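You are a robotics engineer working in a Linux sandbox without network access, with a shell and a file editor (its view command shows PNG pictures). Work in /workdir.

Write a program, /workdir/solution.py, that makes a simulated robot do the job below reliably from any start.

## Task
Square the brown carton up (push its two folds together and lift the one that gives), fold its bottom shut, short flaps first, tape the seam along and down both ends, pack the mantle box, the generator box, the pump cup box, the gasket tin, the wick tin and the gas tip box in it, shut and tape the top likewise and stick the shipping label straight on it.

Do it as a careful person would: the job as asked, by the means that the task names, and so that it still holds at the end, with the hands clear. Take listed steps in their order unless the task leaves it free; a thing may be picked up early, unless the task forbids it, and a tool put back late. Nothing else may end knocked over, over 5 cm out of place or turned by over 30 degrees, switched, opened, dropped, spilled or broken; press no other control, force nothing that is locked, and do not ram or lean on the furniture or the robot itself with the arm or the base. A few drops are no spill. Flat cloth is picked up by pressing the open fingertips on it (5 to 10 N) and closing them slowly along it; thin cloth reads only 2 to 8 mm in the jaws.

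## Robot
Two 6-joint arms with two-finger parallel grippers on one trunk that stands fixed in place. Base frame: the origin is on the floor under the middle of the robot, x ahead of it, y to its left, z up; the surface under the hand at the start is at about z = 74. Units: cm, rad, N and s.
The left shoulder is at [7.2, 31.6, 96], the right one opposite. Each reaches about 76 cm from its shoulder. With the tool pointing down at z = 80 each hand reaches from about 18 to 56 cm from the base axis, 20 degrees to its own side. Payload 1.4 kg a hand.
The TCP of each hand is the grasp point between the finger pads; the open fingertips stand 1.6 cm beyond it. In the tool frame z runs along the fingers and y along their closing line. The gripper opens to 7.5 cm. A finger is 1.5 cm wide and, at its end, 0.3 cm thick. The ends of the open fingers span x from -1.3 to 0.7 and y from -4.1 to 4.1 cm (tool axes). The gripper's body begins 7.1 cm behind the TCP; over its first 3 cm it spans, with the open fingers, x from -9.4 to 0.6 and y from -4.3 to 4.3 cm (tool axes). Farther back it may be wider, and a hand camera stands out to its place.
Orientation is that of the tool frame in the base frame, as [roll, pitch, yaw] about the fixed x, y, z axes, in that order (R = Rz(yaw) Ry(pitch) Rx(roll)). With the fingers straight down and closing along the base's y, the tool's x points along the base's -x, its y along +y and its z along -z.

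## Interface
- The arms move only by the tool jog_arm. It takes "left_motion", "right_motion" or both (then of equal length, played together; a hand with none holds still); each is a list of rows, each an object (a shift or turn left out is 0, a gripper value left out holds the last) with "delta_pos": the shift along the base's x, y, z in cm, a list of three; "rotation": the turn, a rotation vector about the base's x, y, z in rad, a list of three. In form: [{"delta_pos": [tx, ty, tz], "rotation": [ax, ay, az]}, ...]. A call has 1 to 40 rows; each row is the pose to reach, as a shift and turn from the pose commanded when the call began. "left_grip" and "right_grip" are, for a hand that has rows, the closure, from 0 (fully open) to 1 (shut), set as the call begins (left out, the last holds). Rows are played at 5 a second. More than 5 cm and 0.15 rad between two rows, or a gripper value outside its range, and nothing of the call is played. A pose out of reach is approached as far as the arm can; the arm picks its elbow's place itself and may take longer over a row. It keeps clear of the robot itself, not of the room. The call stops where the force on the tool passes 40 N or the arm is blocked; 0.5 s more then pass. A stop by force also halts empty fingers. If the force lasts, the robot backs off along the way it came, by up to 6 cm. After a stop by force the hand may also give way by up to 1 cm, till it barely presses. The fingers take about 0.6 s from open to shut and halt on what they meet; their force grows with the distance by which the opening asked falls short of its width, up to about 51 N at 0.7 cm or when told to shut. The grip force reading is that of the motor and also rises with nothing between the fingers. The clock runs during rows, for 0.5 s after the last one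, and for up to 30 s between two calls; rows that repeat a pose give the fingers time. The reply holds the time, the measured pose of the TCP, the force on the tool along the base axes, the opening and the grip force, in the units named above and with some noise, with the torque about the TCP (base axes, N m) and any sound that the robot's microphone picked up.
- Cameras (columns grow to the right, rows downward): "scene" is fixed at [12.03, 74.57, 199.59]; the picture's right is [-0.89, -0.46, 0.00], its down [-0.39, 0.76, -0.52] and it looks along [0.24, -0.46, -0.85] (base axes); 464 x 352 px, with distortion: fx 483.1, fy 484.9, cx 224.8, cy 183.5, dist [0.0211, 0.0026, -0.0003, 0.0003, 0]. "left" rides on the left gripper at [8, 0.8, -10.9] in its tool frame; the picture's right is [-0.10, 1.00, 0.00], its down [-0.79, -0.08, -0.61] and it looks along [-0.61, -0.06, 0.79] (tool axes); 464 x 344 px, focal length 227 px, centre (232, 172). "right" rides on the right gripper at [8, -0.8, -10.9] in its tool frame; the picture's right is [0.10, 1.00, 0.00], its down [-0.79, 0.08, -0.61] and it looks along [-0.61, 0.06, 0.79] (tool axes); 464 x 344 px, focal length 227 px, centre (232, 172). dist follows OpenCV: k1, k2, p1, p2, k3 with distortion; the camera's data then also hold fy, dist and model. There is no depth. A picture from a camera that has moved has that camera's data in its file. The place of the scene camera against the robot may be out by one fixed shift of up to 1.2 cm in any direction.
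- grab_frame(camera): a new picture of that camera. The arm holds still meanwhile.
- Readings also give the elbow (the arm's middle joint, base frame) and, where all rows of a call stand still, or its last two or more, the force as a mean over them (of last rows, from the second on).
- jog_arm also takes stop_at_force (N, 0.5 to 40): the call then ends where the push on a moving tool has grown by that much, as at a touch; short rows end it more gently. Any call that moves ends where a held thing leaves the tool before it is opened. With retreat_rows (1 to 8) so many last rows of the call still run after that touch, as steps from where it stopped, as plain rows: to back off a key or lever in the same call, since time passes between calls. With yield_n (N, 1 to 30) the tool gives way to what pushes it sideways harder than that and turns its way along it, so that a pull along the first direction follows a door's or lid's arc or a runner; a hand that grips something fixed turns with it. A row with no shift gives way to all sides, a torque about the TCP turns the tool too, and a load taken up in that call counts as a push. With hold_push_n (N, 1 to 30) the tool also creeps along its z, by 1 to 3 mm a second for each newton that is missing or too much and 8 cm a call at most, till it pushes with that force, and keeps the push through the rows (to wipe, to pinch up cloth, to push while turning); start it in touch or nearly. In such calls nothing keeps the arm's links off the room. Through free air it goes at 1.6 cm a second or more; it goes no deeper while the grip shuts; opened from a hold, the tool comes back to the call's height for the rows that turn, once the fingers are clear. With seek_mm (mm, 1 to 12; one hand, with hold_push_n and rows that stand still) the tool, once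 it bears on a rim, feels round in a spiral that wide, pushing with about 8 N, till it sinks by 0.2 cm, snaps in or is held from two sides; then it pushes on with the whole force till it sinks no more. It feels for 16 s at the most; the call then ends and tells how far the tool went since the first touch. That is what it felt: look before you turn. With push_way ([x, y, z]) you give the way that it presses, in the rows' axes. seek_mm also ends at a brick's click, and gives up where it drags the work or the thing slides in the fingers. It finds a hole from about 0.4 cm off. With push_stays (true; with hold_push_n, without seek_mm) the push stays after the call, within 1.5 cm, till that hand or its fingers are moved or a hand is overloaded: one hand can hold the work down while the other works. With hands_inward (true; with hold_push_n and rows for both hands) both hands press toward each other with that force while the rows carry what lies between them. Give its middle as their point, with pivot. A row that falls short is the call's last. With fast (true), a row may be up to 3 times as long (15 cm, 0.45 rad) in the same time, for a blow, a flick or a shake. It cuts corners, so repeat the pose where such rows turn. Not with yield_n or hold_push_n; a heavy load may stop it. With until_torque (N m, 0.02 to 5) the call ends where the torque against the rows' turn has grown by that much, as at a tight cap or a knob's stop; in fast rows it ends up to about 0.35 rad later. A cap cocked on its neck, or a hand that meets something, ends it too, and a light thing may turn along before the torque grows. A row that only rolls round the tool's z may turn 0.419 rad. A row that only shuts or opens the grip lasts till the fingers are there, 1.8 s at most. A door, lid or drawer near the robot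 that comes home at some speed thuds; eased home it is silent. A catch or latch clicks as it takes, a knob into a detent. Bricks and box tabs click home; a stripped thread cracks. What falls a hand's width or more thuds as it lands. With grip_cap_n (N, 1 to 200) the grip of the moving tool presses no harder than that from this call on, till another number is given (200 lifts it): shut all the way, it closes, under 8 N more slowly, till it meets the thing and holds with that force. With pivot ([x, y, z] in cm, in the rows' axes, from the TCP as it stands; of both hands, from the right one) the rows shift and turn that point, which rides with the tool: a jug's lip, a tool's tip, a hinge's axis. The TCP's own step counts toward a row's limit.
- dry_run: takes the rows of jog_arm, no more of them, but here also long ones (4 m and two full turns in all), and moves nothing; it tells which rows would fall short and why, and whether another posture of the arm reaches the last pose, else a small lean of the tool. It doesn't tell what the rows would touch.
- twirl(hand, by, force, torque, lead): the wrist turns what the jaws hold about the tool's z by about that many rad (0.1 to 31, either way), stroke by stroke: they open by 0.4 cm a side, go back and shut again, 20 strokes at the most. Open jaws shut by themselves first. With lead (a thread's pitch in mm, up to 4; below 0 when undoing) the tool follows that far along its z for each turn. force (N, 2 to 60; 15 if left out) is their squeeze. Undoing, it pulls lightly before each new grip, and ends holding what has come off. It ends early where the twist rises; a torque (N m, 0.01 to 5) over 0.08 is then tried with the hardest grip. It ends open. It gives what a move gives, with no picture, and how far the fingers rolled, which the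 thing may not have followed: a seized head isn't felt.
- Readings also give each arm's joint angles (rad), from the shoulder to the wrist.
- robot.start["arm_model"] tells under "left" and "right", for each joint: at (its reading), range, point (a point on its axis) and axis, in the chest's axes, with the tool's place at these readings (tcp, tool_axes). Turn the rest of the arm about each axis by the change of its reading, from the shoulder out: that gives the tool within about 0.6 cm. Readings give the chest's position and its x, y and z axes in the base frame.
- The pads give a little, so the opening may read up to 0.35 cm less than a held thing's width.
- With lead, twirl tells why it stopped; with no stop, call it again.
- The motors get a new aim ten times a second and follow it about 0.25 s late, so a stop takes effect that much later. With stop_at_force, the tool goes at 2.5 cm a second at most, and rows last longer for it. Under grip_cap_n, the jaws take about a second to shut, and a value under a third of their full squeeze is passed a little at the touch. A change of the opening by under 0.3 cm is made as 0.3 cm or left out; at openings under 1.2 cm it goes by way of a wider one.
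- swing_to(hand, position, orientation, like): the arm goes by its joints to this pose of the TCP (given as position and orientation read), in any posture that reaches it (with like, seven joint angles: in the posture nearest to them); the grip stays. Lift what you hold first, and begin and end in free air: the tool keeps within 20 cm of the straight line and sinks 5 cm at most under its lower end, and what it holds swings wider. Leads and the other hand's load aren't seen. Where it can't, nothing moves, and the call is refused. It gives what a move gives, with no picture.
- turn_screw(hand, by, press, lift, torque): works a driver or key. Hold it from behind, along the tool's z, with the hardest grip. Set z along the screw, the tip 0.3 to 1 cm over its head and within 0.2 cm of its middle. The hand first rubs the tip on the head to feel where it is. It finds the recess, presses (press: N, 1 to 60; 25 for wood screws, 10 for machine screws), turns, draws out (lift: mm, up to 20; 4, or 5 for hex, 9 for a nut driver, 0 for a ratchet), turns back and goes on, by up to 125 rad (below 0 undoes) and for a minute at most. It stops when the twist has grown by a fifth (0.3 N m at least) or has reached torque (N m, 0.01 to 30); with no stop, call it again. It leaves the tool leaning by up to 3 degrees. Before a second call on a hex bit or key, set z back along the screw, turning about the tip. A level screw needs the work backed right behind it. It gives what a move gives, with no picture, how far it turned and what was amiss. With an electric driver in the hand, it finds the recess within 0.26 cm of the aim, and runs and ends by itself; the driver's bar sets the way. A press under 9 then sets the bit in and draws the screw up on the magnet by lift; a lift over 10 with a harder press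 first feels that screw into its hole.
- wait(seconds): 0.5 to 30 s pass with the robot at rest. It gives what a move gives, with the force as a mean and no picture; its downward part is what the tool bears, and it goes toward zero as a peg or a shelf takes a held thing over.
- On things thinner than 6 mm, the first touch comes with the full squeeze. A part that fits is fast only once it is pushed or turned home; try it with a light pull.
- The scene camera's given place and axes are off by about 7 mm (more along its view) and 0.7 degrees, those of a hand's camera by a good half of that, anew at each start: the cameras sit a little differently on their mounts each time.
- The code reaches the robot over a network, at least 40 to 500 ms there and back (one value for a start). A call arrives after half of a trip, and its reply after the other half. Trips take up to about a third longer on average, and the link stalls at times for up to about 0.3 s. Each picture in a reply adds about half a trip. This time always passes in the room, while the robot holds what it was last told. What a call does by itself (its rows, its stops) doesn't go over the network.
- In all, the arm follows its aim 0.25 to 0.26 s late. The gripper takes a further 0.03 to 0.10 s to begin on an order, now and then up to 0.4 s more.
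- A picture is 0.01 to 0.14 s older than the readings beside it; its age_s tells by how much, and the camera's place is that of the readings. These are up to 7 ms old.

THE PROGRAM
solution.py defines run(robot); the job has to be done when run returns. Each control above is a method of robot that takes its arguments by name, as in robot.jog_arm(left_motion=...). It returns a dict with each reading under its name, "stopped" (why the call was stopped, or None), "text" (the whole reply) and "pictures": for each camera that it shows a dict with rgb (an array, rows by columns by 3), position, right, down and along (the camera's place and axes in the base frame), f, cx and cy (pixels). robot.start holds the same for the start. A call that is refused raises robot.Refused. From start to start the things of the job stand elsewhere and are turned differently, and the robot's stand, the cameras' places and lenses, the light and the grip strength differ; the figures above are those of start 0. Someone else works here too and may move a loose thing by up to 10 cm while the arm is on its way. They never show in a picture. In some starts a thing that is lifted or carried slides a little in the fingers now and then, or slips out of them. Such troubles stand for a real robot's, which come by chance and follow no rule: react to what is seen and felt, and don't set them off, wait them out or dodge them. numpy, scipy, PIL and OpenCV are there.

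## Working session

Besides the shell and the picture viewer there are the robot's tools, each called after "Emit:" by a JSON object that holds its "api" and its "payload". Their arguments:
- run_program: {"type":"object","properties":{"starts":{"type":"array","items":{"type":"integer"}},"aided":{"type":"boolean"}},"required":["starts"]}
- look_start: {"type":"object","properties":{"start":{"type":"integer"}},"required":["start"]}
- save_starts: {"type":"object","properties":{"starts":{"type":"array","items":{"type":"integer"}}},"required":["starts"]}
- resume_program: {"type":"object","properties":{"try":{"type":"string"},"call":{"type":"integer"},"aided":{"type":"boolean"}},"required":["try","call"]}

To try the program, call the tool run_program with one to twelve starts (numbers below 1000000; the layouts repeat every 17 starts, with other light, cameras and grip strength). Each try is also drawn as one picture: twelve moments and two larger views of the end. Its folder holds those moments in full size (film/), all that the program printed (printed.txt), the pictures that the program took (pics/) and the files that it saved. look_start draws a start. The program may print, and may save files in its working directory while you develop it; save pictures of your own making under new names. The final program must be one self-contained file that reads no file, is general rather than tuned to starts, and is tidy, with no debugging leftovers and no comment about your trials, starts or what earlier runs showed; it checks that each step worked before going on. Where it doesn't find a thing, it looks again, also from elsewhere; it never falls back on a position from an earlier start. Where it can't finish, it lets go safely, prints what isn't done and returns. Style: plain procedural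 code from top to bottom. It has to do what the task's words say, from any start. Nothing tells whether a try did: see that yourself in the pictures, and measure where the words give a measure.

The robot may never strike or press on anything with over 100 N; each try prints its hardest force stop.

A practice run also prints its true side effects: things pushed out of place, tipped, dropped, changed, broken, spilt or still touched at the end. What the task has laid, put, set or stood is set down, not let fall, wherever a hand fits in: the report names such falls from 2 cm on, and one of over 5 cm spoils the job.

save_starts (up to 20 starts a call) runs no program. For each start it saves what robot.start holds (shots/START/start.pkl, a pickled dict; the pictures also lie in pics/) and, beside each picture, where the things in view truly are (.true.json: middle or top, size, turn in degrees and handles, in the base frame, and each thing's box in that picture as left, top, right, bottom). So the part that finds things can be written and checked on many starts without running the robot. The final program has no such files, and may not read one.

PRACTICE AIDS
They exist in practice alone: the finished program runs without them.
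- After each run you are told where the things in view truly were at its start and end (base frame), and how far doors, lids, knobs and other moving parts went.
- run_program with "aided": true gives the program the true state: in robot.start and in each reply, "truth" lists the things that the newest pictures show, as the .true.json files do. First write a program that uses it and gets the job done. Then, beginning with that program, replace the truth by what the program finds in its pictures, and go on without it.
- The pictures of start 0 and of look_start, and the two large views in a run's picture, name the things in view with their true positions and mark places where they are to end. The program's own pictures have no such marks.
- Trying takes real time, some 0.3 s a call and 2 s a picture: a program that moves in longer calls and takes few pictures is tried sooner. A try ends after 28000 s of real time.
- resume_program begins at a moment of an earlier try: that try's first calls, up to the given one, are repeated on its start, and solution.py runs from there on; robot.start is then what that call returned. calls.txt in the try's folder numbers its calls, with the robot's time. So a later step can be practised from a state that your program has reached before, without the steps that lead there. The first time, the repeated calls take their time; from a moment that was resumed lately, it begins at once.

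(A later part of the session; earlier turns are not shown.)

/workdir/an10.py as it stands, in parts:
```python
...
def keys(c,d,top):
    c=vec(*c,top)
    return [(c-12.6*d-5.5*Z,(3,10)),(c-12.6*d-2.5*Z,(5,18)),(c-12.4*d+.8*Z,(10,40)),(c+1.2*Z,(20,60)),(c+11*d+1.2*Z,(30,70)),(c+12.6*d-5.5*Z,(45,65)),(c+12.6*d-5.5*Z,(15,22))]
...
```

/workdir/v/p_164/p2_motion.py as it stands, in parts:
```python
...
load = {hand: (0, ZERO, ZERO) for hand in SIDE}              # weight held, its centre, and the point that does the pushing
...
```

View /tmp/m.png

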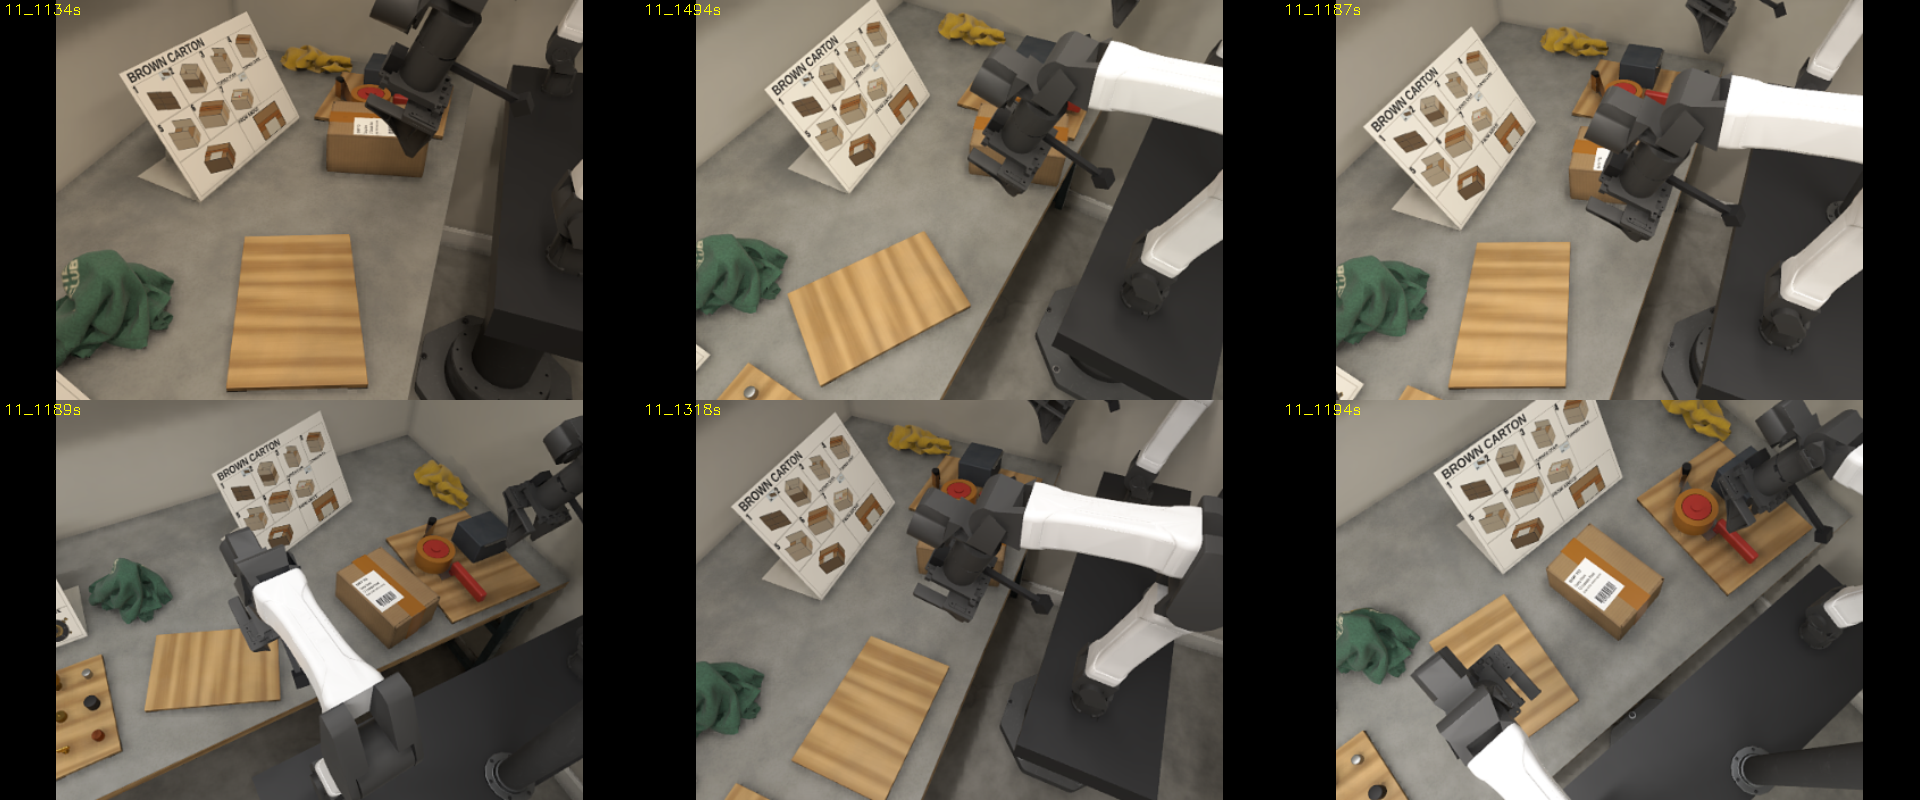

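```bash
cd /workdir && sed -n '193,282p' p/p8_tape.py; cat p/pa_label.py | grep -n 'def check_label' -A22; python3 - <<'EOF'
import json,glob,numpy as np
fs=sorted(glob.glob('/workdir/runs/164_start301/pics/*.json'),key=lambda f:int(f.split('/')[-1].split('_')[0]))
print(json.load(open(fs[0])).keys())
print(' '.join('%s:%s'%(f.split('/')[-1][:5],','.join('%.0f'%x for x in json.load(open(f))['position'])) for f in fs[28:]))
EOF
```

```text
def see_shut():
    """Look at the carton when its long flaps may be taped down or may have sprung back."""
    known['carton'][4 + LEFT:] = 65
    see_carton((1, 1, 3, 1, 1, 1, 18, 18))


def roll(places):
    """Lead the roller through the places; gives what was heard on the way."""
    heard.clear()
    carry(*[rolling(*place) for place in places], step=0.5, angle=0.05, hold=2)
    return set(heard)


def start_tape():
    """Roll up the far wall. Tells whether the tape was heard to run, which it does only close to the seam's line."""
    sounds = roll(FAR_WALL)
    (p, R), (middle, ahead, _) = pose('right'), top_frame(known['seam'])
    known['seam'][:2] += np.clip((p + R @ load['right'][2] - middle) @ ahead - 13, -1.2, 1.2) * ahead[:2]
    if 'rip' in sounds | roll([(12.7, -3.3, 7.5, -6, 0)]):
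        return True
    roll([(13.7, -3.3, 7.5)])
    return False


def lay_tape(aside):
    """Notes whether the tape took hold and was heard to be cut at its end, and only there."""
    hold_flaps()
    left = top_frame()[2]
    known['carton'][:2] -= (0.5 if known['rim'] == BOTTOM_UP else 0.1) * left[:2]          # pressing the flaps shoves the empty carton
    known['seam'] = known['carton'][:3] + aside * left
    route = [rolling(16, 6.5, 55, aside=-19), rolling(15, 2.5, 28, aside=-10), rolling(15, -1.5, 16)]
    carry(*by_joints('right', aim['right'], above_gun(known['gun']), *route), step=2, hold=2)
    droop = DROOP * math.log(handle_breadth() / known['handle'])
    known['seam'] -= droop * left
    if not -1.5 < droop < 4 or taping_room(known['seam']) < -0.14 or not start_tape():
        carry(*by_joints('right', aim['right'], *route[::-1]), step=2)
        release_flaps()
        swing({'left': [parked('left')]})
        return
    sounds = roll(FAR_EDGE)
    go('left', straddle(0), straddle(2.4, 0, 2, 1), straddle(3.4, 0, 2, 12), dab(3, 17, 6), step=1.5)
    sounds |= roll(SEAM)
    go('left', dab(7.5, 2, 3), dab(7.5, 0.5, 1.5), jaws=0, step=2)
    go('left', dab(7.5, 0.5, 0), dab(7.5, 0.5, 0, 11), step=0.5)
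    sounds |= roll(NEAR_EDGE)
    known['tape cut'] = any('snap' in roll(last_tab()[first:]) for first in (0, 1)) and 'snap' not in sounds
    go('left', dab(7.5, 0.5, 0), dab(7.5, 4, 4), dab(3, 22, 8), step=2)
    carry(*by_joints('right', aim['right'], rolling(-15, 2.5, 30), rolling(-8, 5.5, 40), rolling(10, 7.5, 60, aside=-8)), step=2.5)


def tape_contrasts():
    """By how much the seam's line is redder than the card beside it, at spots on the top and down the near wall."""
    views = see_carton((1.5, 1, 6, 2, 0.1, 0.1, 2, 2))
    middle, ahead, left = top_frame()
    spots = [(middle + along * ahead, Z) for along in (9, 4.5, 0, -4.5, -9)]
    spots += [(middle - (HALF_LENGTH + CARD) * ahead - depth * Z, -ahead) for depth in (1.5, 3)]
    points, normals = (np.array(part) for part in zip(*spots))
    contrasts = []
    for view in views + watch(points[-1], ['left'], 12 * left - 14 * ahead + 14 * Z):
        sights = view['camera'][0] - points
        facing = (sights * normals).sum(1) > 0.22 * np.linalg.norm(sights, axis=1)
        pixels = project(view['camera'], points[:, None] + np.outer((-1, 0, 1, -6, -5, -4.2, 4.2, 5, 6), left))
        excess = view['rgb'] @ np.float32([math.exp(-white[view['hand']][0]), -1, 0])
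        redness = np.log(sample(cv2.GaussianBlur(excess, (0, 0), 1.2), pixels).clip(0) + 6)
        contrasts.append((redness[:, :3].mean(1) - np.median(redness[:, 3:], axis=1)) * facing * sample(view['free'], pixels).min(1))
    return np.max(contrasts, axis=0)


def tape_seam():
    """Each new try begins with a new grip on the gun."""
    for aside in (0, 0, -1, 1, 0):
        for shift in (draw_to, slide_to) * 2:
            place = known['carton'][:3]
            if taping_room(place) < 0.01 or taping_room(place + (0.5, -1, 1)) < -0.12:
                shift(taping_place())
        known['tape cut'] = False
        try:
            take_gun()
            lay_tape(aside)
            put_gun()
        except Slipped:
            withdraw('right')
            withdraw('left')
            recover_gun()
        if known['tape cut'] and tape_contrasts().min() > 0.25:
            return
        see_shut()
    raise Trouble('the tape does not hold')


68:def check_label():
69-    views = see_carton()
70-    middle, _, left = top_frame()
71-    middle = middle + LABEL_ASIDE * left
72-    place, score = fit(placed(prism(LABEL, middle[2], middle[2])), np.r_[middle[:2], known['carton'][2]], [1.2, 1.2, 6], views, 'white')
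73-    if score < 0.3 or abs(place[2] - known['carton'][2]) > 8:
74-        raise Trouble('the label does not lie straight on the carton')
dict_keys(['position', 'right', 'down', 'along', 'f', 'cx', 'cy', 'age_s'])
049_r:37,-10,107 059_l:36,28,107 060_r:37,-10,107 090_l:26,20,118 091_r:24,-28,117 101_l:26,20,117 102_r:24,-28,117 109_l:25,20,117 110_r:24,-28,117 118_l:26,21,117 119_r:25,-27,117 136_l:26,21,117 137_r:24,-28,117 154_l:25,21,117 155_r:22,-28,117 164_l:22,21,117 165_r:23,-27,117 172_l:22,20,117 174_r:20,-28,117 181_l:22,19,117 182_r:20,-29,117 184_r:31,-20,104 186_r:30,-25,92 193_r:35,-25,86 203_r:50,-9,120 227_l:23,20,117 228_r:21,-28,117 230_l:11,-1,103 239_l:24,22,110 240_r:25,-22,109 243_l:21,15,116 244_r:22,-15,116 246_l:25,20,118 247_r:23,-28,117 256_l:23,22,110 257_r:25,-22,109 267_l:26,28,110 268_r:27,-20,110 270_l:53,56,101 277_l:31,6,109 282_l:26,28,110 283_r:27,-19,110 286_l:36,47,100 292_l:31,4,109 298_l:26,30,110 299_r:27,-18,110 301_l:61,49,101 312_l:26,29,110 313_r:27,-18,109 315_l:29,54,95 326_l:26,29,110 327_r:27,-19,109 329_l:55,39,100 340_l:26,30,110 341_r:27,-18,109 343_l:36,45,95 354_l:26,30,110 355_r:27,-17,110 363_l:26,20,110 364_r:27,-28,110 371_l:26,21,110 372_r:27,-26,110 378_l:26,21,110 379_r:28,-26,110 395_l:26,21,110 396_r:28,-26,110 411_l:26,21,110 412_r:27,-26,110 421_l:22,21,110 422_r:23,-27,110 428_l:22,21,110 429_r:24,-27,110 436_l:23,21,110 437_r:24,-27,110 439_r:32,-20,104 441_r:30,-25,92 446_r:35,-25,86 455_r:50,-7,113 478_l:23,22,110 479_r:25,-25,110 481_l:12,2,95 483_l:25,22,110 484_r:26,-25,110 486_r:32,-20,104 488_r:31,-25,92 494_r:35,-24,86 503_r:52,-6,113 526_l:25,22,110 527_r:26,-25,110 529_l:13,2,95 531_r:37,-31,104 533_r:31,-29,100 541_r:36,-29,103 559_l:26,23,110 560_r:28,-25,110
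```

```bash
cd /workdir && cat > verify.py <<'EOF'
"""python3 verify.py out run_dirs...: per try one row: bottom taped, its near tab, packed, top's near tab, end (left, right)"""
import json,glob,sys,cv2,numpy as np
rows=[]
for r in sys.argv[2:]:
    fs=sorted(glob.glob(r+'/pics/*_[lr]*.json'),key=lambda f:int(f.split('/')[-1].split('_')[0]))[24:]
    P=[np.array(json.load(open(f))['position']) for f in fs]; L=['left' in f for f in fs]
    close=[i for i in range(len(fs)) if L[i] and P[i][0]<19.5 and abs(P[i][1])<12 and P[i][2]<106]
    bottom=[i for i in close if P[i][2]>99]; top=[i for i in close if P[i][2]<=99]
    items=[i for i in range(bottom[-1]+1,top[0]) if L[i] and P[i][1]>8 and P[i][2]<106 and (i+1==len(fs) or L[i+1])]
    packed=next(i for i in range(items[-1]+1,len(fs)) if L[i] and not L[i+1])
    print(r.split('/')[-1],'tape checks: bottom',len(bottom),'top',len(top),'item looks',len(items))
    row=[]
    for i in (bottom[-1]-2,bottom[-1],packed,packed+1,top[-1],len(fs)-2):
        im=cv2.imread(fs[i][:-4]+'png')[:215,72:392].copy(); cv2.putText(im,r.split('start')[-1]+' '+fs[i].split('/')[-1][:5],(3,208),0,0.45,(0,255,255),1); row.append(im)
    rows.append(np.hstack(row))
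cv2.imwrite(sys.argv[1],np.vstack(rows))
EOF
python3 verify.py /tmp/v.png runs/164_start30[0-5]
```

```text
164_start300 tape checks: bottom 1 top 1 item looks 6
164_start301 tape checks: bottom 1 top 2 item looks 6
164_start302 tape checks: bottom 1 top 1 item looks 6
164_start303 tape checks: bottom 1 top 1 item looks 6
164_start304 tape checks: bottom 1 top 1 item looks 6
164_start305 tape checks: bottom 1 top 1 item looks 9
```

View /tmp/v.png

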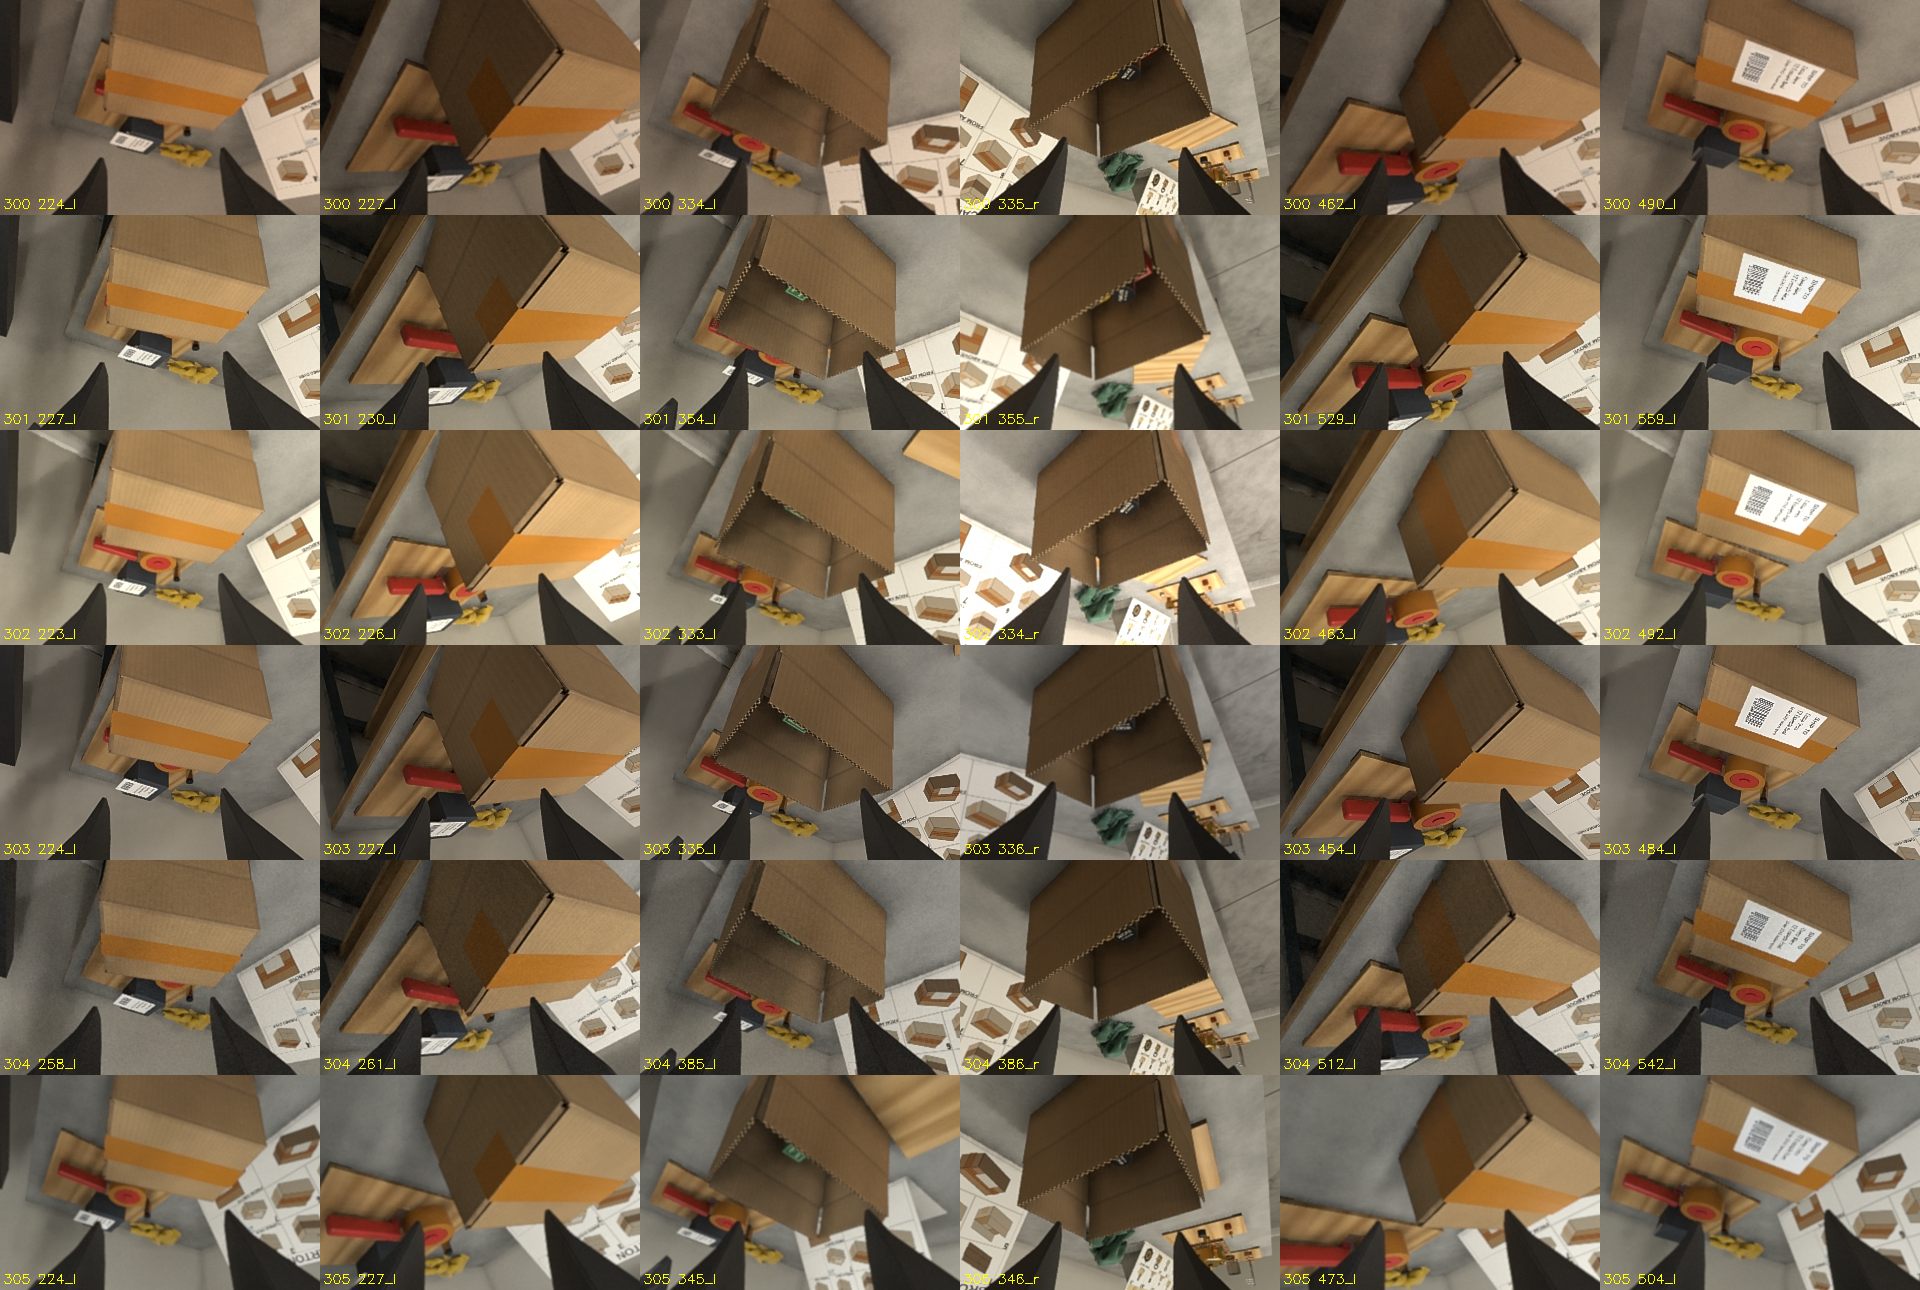

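```bash
cd /workdir && cmp solution.py v/final_164.py && echo same && wc -l solution.py && python3 lint.py && cat verify.py
```

```text
same
2162 solution.py
unused ['run'] twice []
undefined ['np', 'math', 'cv2', 'itertools', 're']
2163 lines; longest 140 0
"""python3 verify.py out run_dirs...: per try one row: bottom taped, its near tab, packed, top's near tab, end (left, right)"""
import json,glob,sys,cv2,numpy as np
rows=[]
for r in sys.argv[2:]:
    fs=sorted(glob.glob(r+'/pics/*_[lr]*.json'),key=lambda f:int(f.split('/')[-1].split('_')[0]))[24:]
    P=[np.array(json.load(open(f))['position']) for f in fs]; L=['left' in f for f in fs]
    close=[i for i in range(len(fs)) if L[i] and P[i][0]<19.5 and abs(P[i][1])<12 and P[i][2]<106]
    bottom=[i for i in close if P[i][2]>99]; top=[i for i in close if P[i][2]<=99]
    items=[i for i in range(bottom[-1]+1,top[0]) if L[i] and P[i][1]>8 and P[i][2]<106 and (i+1==len(fs) or L[i+1])]
    packed=next(i for i in range(items[-1]+1,len(fs)) if L[i] and not L[i+1])
    print(r.split('/')[-1],'tape checks: bottom',len(bottom),'top',len(top),'item looks',len(items))
    row=[]
    for i in (bottom[-1]-2,bottom[-1],packed,packed+1,top[-1],len(fs)-2):
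        im=cv2.imread(fs[i][:-4]+'png')[:215,72:392].copy(); cv2.putText(im,r.split('start')[-1]+' '+fs[i].split('/')[-1][:5],(3,208),0,0.45,(0,255,255),1); row.append(im)
    rows.append(np.hstack(row))
cv2.imwrite(sys.argv[1],np.vstack(rows))
```

Emit:
{"api": "run_program", "payload": {"starts": [306,307,308,309,310,311], "aided": false}}

```text
start 306: the program ran to its end; ended at 1234 s after 446 calls; force stops 0; side effects: none; picture: runs/165_start306/film.png
truly, at the start (base frame, cm): brown carton middle [40.6, 9.5, 74.2], turned -90.0 degrees; mantle box middle [56.5, 28.7, 76.7], turned 175.0 degrees; brown carton inside top [36.2, 9.5, 81.8], turned -90.0 degrees; generator box middle [57.2, 50.2, 76.4], turned 175.0 degrees; pump cup box middle [46.0, 29.3, 76.6], turned 179.0 degrees; gasket tin middle [57.6, 39.2, 76.4], turned 175.0 degrees; wick tin middle [46.6, 39.8, 76.8], turned 179.0 degrees; gas tip box middle [46.2, 50.8, 76.5], turned 179.0 degrees; shipping label middle [48.1, -40.1, 82.7], turned -91.0 degrees; brown carton back bottom flap middle [31.8, -5.5, 75.1], turned to 0.0 degrees (shut 90.0, open 0.0); brown carton front bottom flap middle [31.7, 9.5, 74.2], turned to 0.0 degrees (shut 90.0, open 0.0); brown carton back wall middle [40.7, -5.5, 75.1], turned to 178.0 degrees (shut 90.0, open 0.0); brown carton left bottom flap middle [32.1, 13.0, 74.8], turned to 0.0 degrees (shut 90.0, open 0.0); brown carton left wall middle [40.6, 13.0, 74.8], turned to 2.0 degrees (shut 90.0, open 0.0); brown carton back top flap middle [49.6, -5.5, 75.1], turned to 0.0 degrees (shut 90.0, open 0.0); brown carton front top flap middle [49.5, 9.5, 74.2], turned to 0.0 degrees (shut 90.0, open 0.0)
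truly, at the end (base frame, cm): brown carton middle [42.1, 2.6, 79.2], turned 12.0 degrees; shipping label middle [42.7, -1.5, 84.5], turned -79.0 degrees; brown carton left top flap middle [36.5, -6.4, 83.9], turned to 90.0 degrees (shut 90.0, open 0.0); brown carton back top flap middle [44.6, -8.6, 84.3], turned to 90.0 degrees (shut 90.0, open 0.0); brown carton back wall middle [45.4, -12.4, 79.2], turned to 90.2 degrees (shut 90.0, open 0.0); brown carton left wall middle [32.8, -7.2, 79.2], turned to 89.8 degrees (shut 90.0, open 0.0); red tape gun middle [48.4, -24.5, 78.1], turned -1.0 degrees; packing tool board middle [48.7, -31.7, 74.6], turned -91.0 degrees; label feeder middle [50.8, -40.2, 78.9], turned -91.0 degrees; brown carton front top flap middle [42.9, -1.1, 84.3], turned to 90.3 degrees (shut 90.0, open 0.0); brown carton right top flap middle [51.0, -3.3, 83.9], turned to 90.0 degrees (shut 90.0, open 0.0); order board middle [52.1, 40.0, 74.6], turned 177.0 degrees; brown carton right wall middle [54.7, -2.5, 79.2], turned to 89.8 degrees (shut 90.0, open 0.0)
truly, parts that move: brown carton back bottom flap turns from 90 (shut) to 0 (open) degrees: 0 at the start, -11.3 to 90.3 on the way, 90 at the end; brown carton front bottom flap turns from 90 (shut) to 0 (open) degrees: 0 at the start, -1.3 to 90.3 on the way, 90 at the end; brown carton back wall turns from 90 (shut) to 0 (open) degrees: 178 at the start, 45 to 178 on the way, 90.2 at the end; brown carton left bottom flap turns from 90 (shut) to 0 (open) degrees: 0 at the start, 0 to 165.1 on the way, 89.7 at the end; brown carton left wall turns from 90 (shut) to 0 (open) degrees: 2 at the start, 2 to 135 on the way, 89.8 at the end; brown carton back top flap turns from 90 (shut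) to 0 (open) degrees: 0 at the start, -1.2 to 90.3 on the way, 90 at the end; brown carton front top flap turns from 90 (shut) to 0 (open) degrees: 0 at the start, -1.7 to 90.3 on the way, 90.3 at the end; brown carton left top flap turns from 90 (shut) to 0 (open) degrees: 0 at the start, -1.5 to 164.2 on the way, 90 at the end
The carton is packed, taped and labelled.

start 307: the program ran to its end; ended at 1287 s after 447 calls; force stops 0; side effects: none; picture: runs/165_start307/film.png
truly, at the start (base frame, cm): brown carton middle [51.4, 10.1, 74.2], turned -88.0 degrees; mantle box middle [43.4, 39.2, 76.7], turned 67.0 degrees; brown carton inside top [46.9, 9.9, 81.8], turned -88.0 degrees; generator box middle [63.7, 32.1, 76.4], turned 68.0 degrees; pump cup box middle [47.1, 49.1, 76.6], turned 72.0 degrees; gasket tin middle [53.0, 35.1, 76.4], turned 67.0 degrees; wick tin middle [56.9, 45.4, 76.8], turned 72.0 degrees; gas tip box middle [67.6, 42.4, 76.5], turned 72.0 degrees; shipping label middle [54.4, -39.9, 82.7], turned -89.0 degrees; brown carton back bottom flap middle [43.0, -5.2, 75.1], turned to 0.0 degrees (shut 90.0, open 0.0); brown carton front bottom flap middle [42.5, 9.8, 74.2], turned to 0.0 degrees (shut 90.0, open 0.0); brown carton left bottom flap middle [42.8, 13.3, 74.8], turned to 0.0 degrees (shut 90.0, open 0.0); brown carton back wall middle [51.9, -4.9, 75.1], turned to 178.0 degrees (shut 90.0, open 0.0); brown carton left wall middle [51.3, 13.6, 74.8], turned to 2.0 degrees (shut 90.0, open 0.0); brown carton back top flap middle [60.7, -4.7, 75.1], turned to 0.0 degrees (shut 90.0, open 0.0); red tape gun middle [53.5, -24.4, 78.1], turned 1.0 degrees
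truly, at the end (base frame, cm): brown carton middle [43.4, 2.8, 79.2], turned 9.0 degrees; shipping label middle [43.5, -1.3, 84.5], turned -80.0 degrees; brown carton left top flap middle [37.4, -6.0, 83.8], turned to 92.5 degrees (shut 90.0, open 0.0); brown carton back top flap middle [45.3, -8.6, 84.3], turned to 90.2 degrees (shut 90.0, open 0.0); brown carton back wall middle [45.9, -12.4, 79.2], turned to 90.2 degrees (shut 90.0, open 0.0); brown carton left wall middle [33.6, -6.6, 79.2], turned to 89.8 degrees (shut 90.0, open 0.0); brown carton front top flap middle [44.0, -1.0, 84.3], turned to 90.5 degrees (shut 90.0, open 0.0); red tape gun middle [54.1, -24.4, 78.1], turned 1.0 degrees; packing tool board middle [54.8, -31.4, 74.6], turned -89.0 degrees; brown carton right top flap middle [51.9, -3.7, 83.7], turned to 93.6 degrees (shut 90.0, open 0.0); label feeder middle [57.0, -39.9, 78.9], turned -89.0 degrees; order board middle [55.4, 40.0, 74.6], turned 69.0 degrees; brown carton right wall middle [55.7, -3.1, 79.2], turned to 89.8 degrees (shut 90.0, open 0.0)
truly, parts that move: brown carton back bottom flap turns from 90 (shut) to 0 (open) degrees: 0 at the start, -11.8 to 90.3 on the way, 90 at the end; brown carton front bottom flap turns from 90 (shut) to 0 (open) degrees: 0 at the start, -0.2 to 90.3 on the way, 90 at the end; brown carton left bottom flap turns from 90 (shut) to 0 (open) degrees: 0 at the start, 0 to 163.4 on the way, 89.7 at the end; brown carton back wall turns from 90 (shut) to 0 (open) degrees: 178 at the start, 45 to 178 on the way, 90.2 at the end; brown carton left wall turns from 90 (shut) to 0 (open) degrees: 2 at the start, 2 to 135 on the way, 89.8 at the end; brown carton back top flap turns from 90 (shut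) to 0 (open) degrees: 0 at the start, -1.2 to 90.5 on the way, 90.2 at the end; brown carton left top flap turns from 90 (shut) to 0 (open) degrees: 0 at the start, -1.5 to 164.1 on the way, 92.5 at the end; brown carton front top flap turns from 90 (shut) to 0 (open) degrees: 0 at the start, -1.7 to 90.5 on the way, 90.5 at the end
The carton is packed, taped and labelled.

start 308: the program ran to its end; ended at 1198 s after 461 calls; force stops 0; side effects: none; picture: runs/165_start308/film.png
truly, at the start (base frame, cm): brown carton middle [47.0, -0.2, 74.2], turned -90.0 degrees; mantle box middle [56.9, 23.1, 76.7], turned 167.0 degrees; brown carton inside top [42.5, -0.2, 81.8], turned -90.0 degrees; generator box middle [60.3, 44.3, 76.4], turned 168.0 degrees; pump cup box middle [46.6, 25.0, 76.6], turned 172.0 degrees; gasket tin middle [59.3, 33.3, 76.4], turned 167.0 degrees; wick tin middle [48.5, 35.3, 76.8], turned 172.0 degrees; gas tip box middle [49.5, 46.3, 76.5], turned 172.0 degrees; shipping label middle [51.0, -51.5, 82.7], turned -90.0 degrees; brown carton back bottom flap middle [38.1, -15.2, 75.1], turned to 0.0 degrees (shut 90.0, open 0.0); brown carton front bottom flap middle [38.1, -0.2, 74.2], turned to 0.0 degrees (shut 90.0, open 0.0); brown carton left bottom flap middle [38.5, 3.3, 74.8], turned to 0.0 degrees (shut 90.0, open 0.0); brown carton back wall middle [47.0, -15.2, 75.1], turned to 178.0 degrees (shut 90.0, open 0.0); brown carton left wall middle [47.0, 3.3, 74.8], turned to 2.0 degrees (shut 90.0, open 0.0); copper reserve cap middle [42.5, 61.2, 76.1], turned -90.0 degrees; brown carton back top flap middle [55.9, -15.2, 75.1], turned to 0.0 degrees (shut 90.0, open 0.0)
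truly, at the end (base frame, cm): brown carton middle [43.6, 2.1, 79.2], turned 9.0 degrees; shipping label middle [44.4, -2.8, 84.5], turned -79.0 degrees; brown carton left top flap middle [37.6, -6.7, 83.9], turned to 90.0 degrees (shut 90.0, open 0.0); brown carton back top flap middle [45.4, -9.3, 84.3], turned to 90.0 degrees (shut 90.0, open 0.0); brown carton back wall middle [46.0, -13.0, 79.2], turned to 89.8 degrees (shut 90.0, open 0.0); brown carton left wall middle [33.8, -7.3, 79.2], turned to 90.2 degrees (shut 90.0, open 0.0); brown carton front top flap middle [44.2, -1.6, 84.3], turned to 90.3 degrees (shut 90.0, open 0.0); red tape gun middle [53.0, -36.8, 78.1], turned 1.0 degrees; order board middle [54.0, 34.8, 74.6], turned 169.0 degrees; packing tool board middle [51.5, -43.0, 74.6], turned -90.0 degrees; label feeder middle [53.6, -51.5, 78.9], turned -90.0 degrees; copper reserve cap middle [42.5, 61.2, 76.1], turned -90.0 degrees
truly, parts that move: brown carton back bottom flap turns from 90 (shut) to 0 (open) degrees: 0 at the start, -11.2 to 90.4 on the way, 90 at the end; brown carton front bottom flap turns from 90 (shut) to 0 (open) degrees: 0 at the start, -0.4 to 90.4 on the way, 90 at the end; brown carton left bottom flap turns from 90 (shut) to 0 (open) degrees: 0 at the start, 0 to 172 on the way, 89.7 at the end; brown carton back wall turns from 90 (shut) to 0 (open) degrees: 178 at the start, 45 to 178 on the way, 89.8 at the end; brown carton left wall turns from 90 (shut) to 0 (open) degrees: 2 at the start, 2 to 135 on the way, 90.2 at the end; brown carton back top flap turns from 90 (shut) to 0 (open) degrees: 0 at the start, -1.6 to 90.3 on the way, 90 at the end; brown carton left top flap turns from 90 (shut) to 0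 (open) degrees: 0 at the start, -1.5 to 154.5 on the way, 90 at the end; brown carton front top flap turns from 90 (shut) to 0 (open) degrees: 0 at the start, -1 to 90.3 on the way, 90.3 at the end
The carton is packed, taped and labelled.

start 309: the program ran to its end; ended at 1177 s after 447 calls; force stops 0; side effects: none; picture: runs/165_start309/film.png
truly, at the start (base frame, cm): brown carton middle [40.0, 3.7, 74.2], turned -106.0 degrees; mantle box middle [52.8, 36.8, 76.7], turned -110.0 degrees; brown carton inside top [35.7, 4.9, 81.8], turned -106.0 degrees; generator box middle [32.2, 42.9, 76.4], turned -110.0 degrees; pump cup box middle [49.6, 26.8, 76.6], turned -106.0 degrees; gasket tin middle [43.0, 40.5, 76.4], turned -110.0 degrees; wick tin middle [39.6, 30.0, 76.8], turned -106.0 degrees; gas tip box middle [28.8, 32.5, 76.5], turned -105.0 degrees; shipping label middle [39.0, -53.0, 82.7], turned -90.0 degrees; brown carton back bottom flap middle [27.4, -8.3, 75.1], turned to 0.0 degrees (shut 90.0, open 0.0); brown carton front bottom flap middle [31.4, 6.1, 74.2], turned to 0.0 degrees (shut 90.0, open 0.0); brown carton back wall middle [36.0, -10.7, 75.1], turned to 178.0 degrees (shut 90.0, open 0.0); brown carton left bottom flap middle [32.8, 9.4, 74.8], turned to 0.0 degrees (shut 90.0, open 0.0); brown carton left wall middle [40.9, 7.1, 74.8], turned to 2.0 degrees (shut 90.0, open 0.0); order board middle [40.8, 35.4, 74.6], turned -108.0 degrees; brown carton back top flap middle [44.5, -13.1, 75.1], turned to 0.0 degrees (shut 90.0, open 0.0)
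truly, at the end (base frame, cm): brown carton middle [44.0, 1.0, 79.2], turned 11.0 degrees; shipping label middle [44.6, -3.8, 84.5], turned -79.0 degrees; brown carton left top flap middle [38.2, -8.0, 83.9], turned to 90.0 degrees (shut 90.0, open 0.0); red tape gun middle [39.7, -37.6, 78.1], turned -1.0 degrees; brown carton back top flap middle [46.1, -10.3, 84.3], turned to 90.0 degrees (shut 90.0, open 0.0); brown carton left wall middle [34.4, -8.7, 79.2], turned to 90.4 degrees (shut 90.0, open 0.0); order board middle [40.8, 35.4, 74.6], turned -108.0 degrees; brown carton back wall middle [46.8, -14.1, 79.2], turned to 89.6 degrees (shut 90.0, open 0.0); packing tool board middle [39.5, -44.5, 74.6], turned -90.0 degrees; brown carton front top flap middle [44.7, -2.7, 84.3], turned to 90.3 degrees (shut 90.0, open 0.0); label feeder middle [41.6, -53.0, 78.9], turned -90.0 degrees; brown carton right top flap middle [52.6, -5.1, 83.9], turned to 90.0 degrees (shut 90.0, open 0.0)
truly, parts that move: brown carton back bottom flap turns from 90 (shut) to 0 (open) degrees: 0 at the start, -10.9 to 90.3 on the way, 90 at the end; brown carton front bottom flap turns from 90 (shut) to 0 (open) degrees: 0 at the start, -0.7 to 90.3 on the way, 90 at the end; brown carton back wall turns from 90 (shut) to 0 (open) degrees: 178 at the start, 45 to 178 on the way, 89.6 at the end; brown carton left bottom flap turns from 90 (shut) to 0 (open) degrees: 0 at the start, 0 to 164.6 on the way, 89.7 at the end; brown carton left wall turns from 90 (shut) to 0 (open) degrees: 2 at the start, 2 to 135 on the way, 90.4 at the end; brown carton back top flap turns from 90 (shut) to 0 (open) degrees: 0 at the start, -1.5 to 90.3 on the way, 90 at the end; brown carton right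 bottom flap turns from 90 (shut) to 0 (open) degrees: -0 at the start, -1.3 to 165.3 on the way, 89.7 at the end; brown carton right wall turns from 90 (shut) to 0 (open) degrees: 2 at the start, 2 to 90.5 on the way, 90.4 at the end
The carton is packed, taped and labelled.

start 310: the program ran to its end; ended at 1351 s after 447 calls; force stops 0; side effects: none; picture: runs/165_start310/film.png
truly, at the start (base frame, cm): brown carton middle [41.5, 10.4, 74.2], turned -104.0 degrees; mantle box middle [46.7, 37.8, 76.7], turned -163.0 degrees; brown carton inside top [37.1, 11.5, 81.8], turned -104.0 degrees; generator box middle [39.1, 57.9, 76.4], turned -162.0 degrees; pump cup box middle [36.8, 34.3, 76.6], turned -158.0 degrees; gasket tin middle [43.7, 47.9, 76.4], turned -163.0 degrees; wick tin middle [33.3, 44.2, 76.8], turned -158.0 degrees; gas tip box middle [28.7, 54.3, 76.5], turned -158.0 degrees; shipping label middle [42.8, -41.4, 82.7], turned -90.0 degrees; brown carton back bottom flap middle [29.3, -2.0, 75.1], turned to 0.0 degrees (shut 90.0, open 0.0); brown carton back wall middle [37.9, -4.1, 75.1], turned to 178.0 degrees (shut 90.0, open 0.0); brown carton front bottom flap middle [32.8, 12.5, 74.2], turned to 0.0 degrees (shut 90.0, open 0.0); brown carton left bottom flap middle [34.0, 15.9, 74.8], turned to 0.0 degrees (shut 90.0, open 0.0); brown carton left wall middle [42.3, 13.8, 74.8], turned to 2.0 degrees (shut 90.0, open 0.0); order board middle [38.3, 46.5, 74.6], turned -161.0 degrees; brown carton back top flap middle [46.5, -6.2, 75.1], turned to 0.0 degrees (shut 90.0, open 0.0)
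truly, at the end (base frame, cm): brown carton middle [43.0, 2.1, 79.2], turned 10.0 degrees; shipping label middle [43.3, -2.1, 84.5], turned -79.0 degrees; red tape gun middle [43.2, -25.8, 78.1], turned 0.0 degrees; brown carton left top flap middle [37.0, -6.9, 83.9], turned to 90.2 degrees (shut 90.0, open 0.0); brown carton back top flap middle [44.7, -9.3, 84.3], turned to 90.0 degrees (shut 90.0, open 0.0); label feeder middle [45.5, -41.4, 78.9], turned -90.0 degrees; packing tool board middle [43.3, -32.9, 74.6], turned -90.0 degrees; brown carton back wall middle [45.4, -13.1, 79.2], turned to 88.8 degrees (shut 90.0, open 0.0); brown carton left wall middle [33.2, -7.5, 79.2], turned to 91.2 degrees (shut 90.0, open 0.0); order board middle [38.3, 46.5, 74.6], turned -161.0 degrees; brown carton front top flap middle [43.7, -1.6, 84.3], turned to 90.3 degrees (shut 90.0, open 0.0)
truly, parts that move: brown carton back bottom flap turns from 90 (shut) to 0 (open) degrees: 0 at the start, -12 to 90.4 on the way, 90 at the end; brown carton back wall turns from 90 (shut) to 0 (open) degrees: 178 at the start, 45 to 178 on the way, 88.8 at the end; brown carton front bottom flap turns from 90 (shut) to 0 (open) degrees: 0 at the start, -0.9 to 90.4 on the way, 90 at the end; brown carton left bottom flap turns from 90 (shut) to 0 (open) degrees: 0 at the start, 0 to 166.1 on the way, 89.7 at the end; brown carton left wall turns from 90 (shut) to 0 (open) degrees: 2 at the start, 2 to 135 on the way, 91.2 at the end; brown carton back top flap turns from 90 (shut) to 0 (open) degrees: 0 at the start, -1.2 to 90.3 on the way, 90 at the end; brown carton right bottom flap turns from 90 (shut) to 0 (open) degrees: -0 at the start, -1.1 to 165.5 on the way, 89.9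 at the end; brown carton right wall turns from 90 (shut) to 0 (open) degrees: 2 at the start, 2 to 91.4 on the way, 91.3 at the end
The carton is packed, taped and labelled.

start 311: the program ran to its end; ended at 1149 s after 437 calls; force stops 0; side effects: none; picture: runs/165_start311/film.png
truly, at the start (base frame, cm): brown carton middle [34.4, -1.7, 74.2], turned -103.0 degrees; mantle box middle [33.5, 19.3, 76.7], turned 123.0 degrees; brown carton inside top [30.0, -0.8, 81.8], turned -103.0 degrees; generator box middle [50.8, 32.1, 76.4], turned 123.0 degrees; pump cup box middle [27.4, 27.9, 76.6], turned 127.0 degrees; gasket tin middle [42.4, 24.9, 76.4], turned 123.0 degrees; wick tin middle [36.0, 33.9, 76.8], turned 127.0 degrees; gas tip box middle [44.4, 41.1, 76.5], turned 128.0 degrees; brown carton front bottom flap middle [25.7, 0.2, 74.2], turned to 0.0 degrees (shut 90.0, open 0.0); brown carton back bottom flap middle [22.4, -14.4, 75.1], turned to 0.0 degrees (shut 90.0, open 0.0); brown carton left bottom flap middle [26.9, 3.6, 74.8], turned to 0.0 degrees (shut 90.0, open 0.0); brown carton back wall middle [31.1, -16.4, 75.1], turned to 178.0 degrees (shut 90.0, open 0.0); order board middle [39.6, 29.7, 74.6], turned 125.0 degrees; brown carton left wall middle [35.2, 1.7, 74.8], turned to 2.0 degrees (shut 90.0, open 0.0); brown carton front top flap middle [43.1, -3.7, 74.2], turned to 0.0 degrees (shut 90.0, open 0.0); brown carton back top flap middle [39.8, -18.3, 75.1], turned to 0.0 degrees (shut 90.0, open 0.0)
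truly, at the end (base frame, cm): brown carton middle [44.6, 2.9, 79.2], turned 9.0 degrees; shipping label middle [45.3, -1.5, 84.5], turned -80.0 degrees; order board middle [39.6, 29.7, 74.6], turned 125.0 degrees; brown carton left top flap middle [38.5, -5.9, 83.9], turned to 90.0 degrees (shut 90.0, open 0.0); red tape gun middle [40.3, -42.6, 78.1], turned -2.0 degrees; brown carton back top flap middle [46.4, -8.5, 84.3], turned to 90.0 degrees (shut 90.0, open 0.0); brown carton left wall middle [34.8, -6.5, 79.2], turned to 89.9 degrees (shut 90.0, open 0.0); brown carton back wall middle [47.0, -12.3, 79.2], turned to 90.1 degrees (shut 90.0, open 0.0); brown carton front top flap middle [45.2, -0.9, 84.3], turned to 90.3 degrees (shut 90.0, open 0.0); packing tool board middle [40.5, -49.5, 74.6], turned -91.0 degrees; copper reserve cap middle [32.5, 56.2, 76.1], turned -90.0 degrees; label feeder middle [42.4, -58.0, 78.9], turned -91.0 degrees; black outer flame cap middle [41.0, 56.2, 76.4], turned -90.0 degrees; inner flame cap middle [49.5, 56.2, 76.1], turned -90.0 degrees; stove burner board middle [41.0, 60.0, 75.1], turned -90.0 degrees
truly, parts that move: brown carton front bottom flap turns from 90 (shut) to 0 (open) degrees: 0 at the start, -0.8 to 90.3 on the way, 90 at the end; brown carton back bottom flap turns from 90 (shut) to 0 (open) degrees: 0 at the start, -12 to 90.3 on the way, 90 at the end; brown carton left bottom flap turns from 90 (shut) to 0 (open) degrees: 0 at the start, 0 to 167 on the way, 89.7 at the end; brown carton back wall turns from 90 (shut) to 0 (open) degrees: 178 at the start, 45 to 178 on the way, 90.1 at the end; brown carton left wall turns from 90 (shut) to 0 (open) degrees: 2 at the start, 2 to 135 on the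 way, 89.9 at the end; brown carton front top flap turns from 90 (shut) to 0 (open) degrees: 0 at the start, -1.9 to 90.3 on the way, 90.3 at the end; brown carton back top flap turns from 90 (shut) to 0 (open) degrees: 0 at the start, -1.8 to 90.3 on the way, 90 at the end; brown carton left top flap turns from 90 (shut) to 0 (open) degrees: 0 at the start, -1.6 to 164.7 on the way, 90 at the end
The carton is packed, taped and labelled.
```

```bash
cd /workdir && cmp solution.py v/final_164.py && echo same && python3 verify.py /tmp/v165.png runs/165_start*
```

```text
same
165_start306 tape checks: bottom 1 top 1 item looks 6
165_start307 tape checks: bottom 1 top 1 item looks 9
165_start308 tape checks: bottom 1 top 1 item looks 9
165_start309 tape checks: bottom 1 top 1 item looks 6
165_start310 tape checks: bottom 1 top 1 item looks 6
165_start311 tape checks: bottom 1 top 1 item looks 6
```

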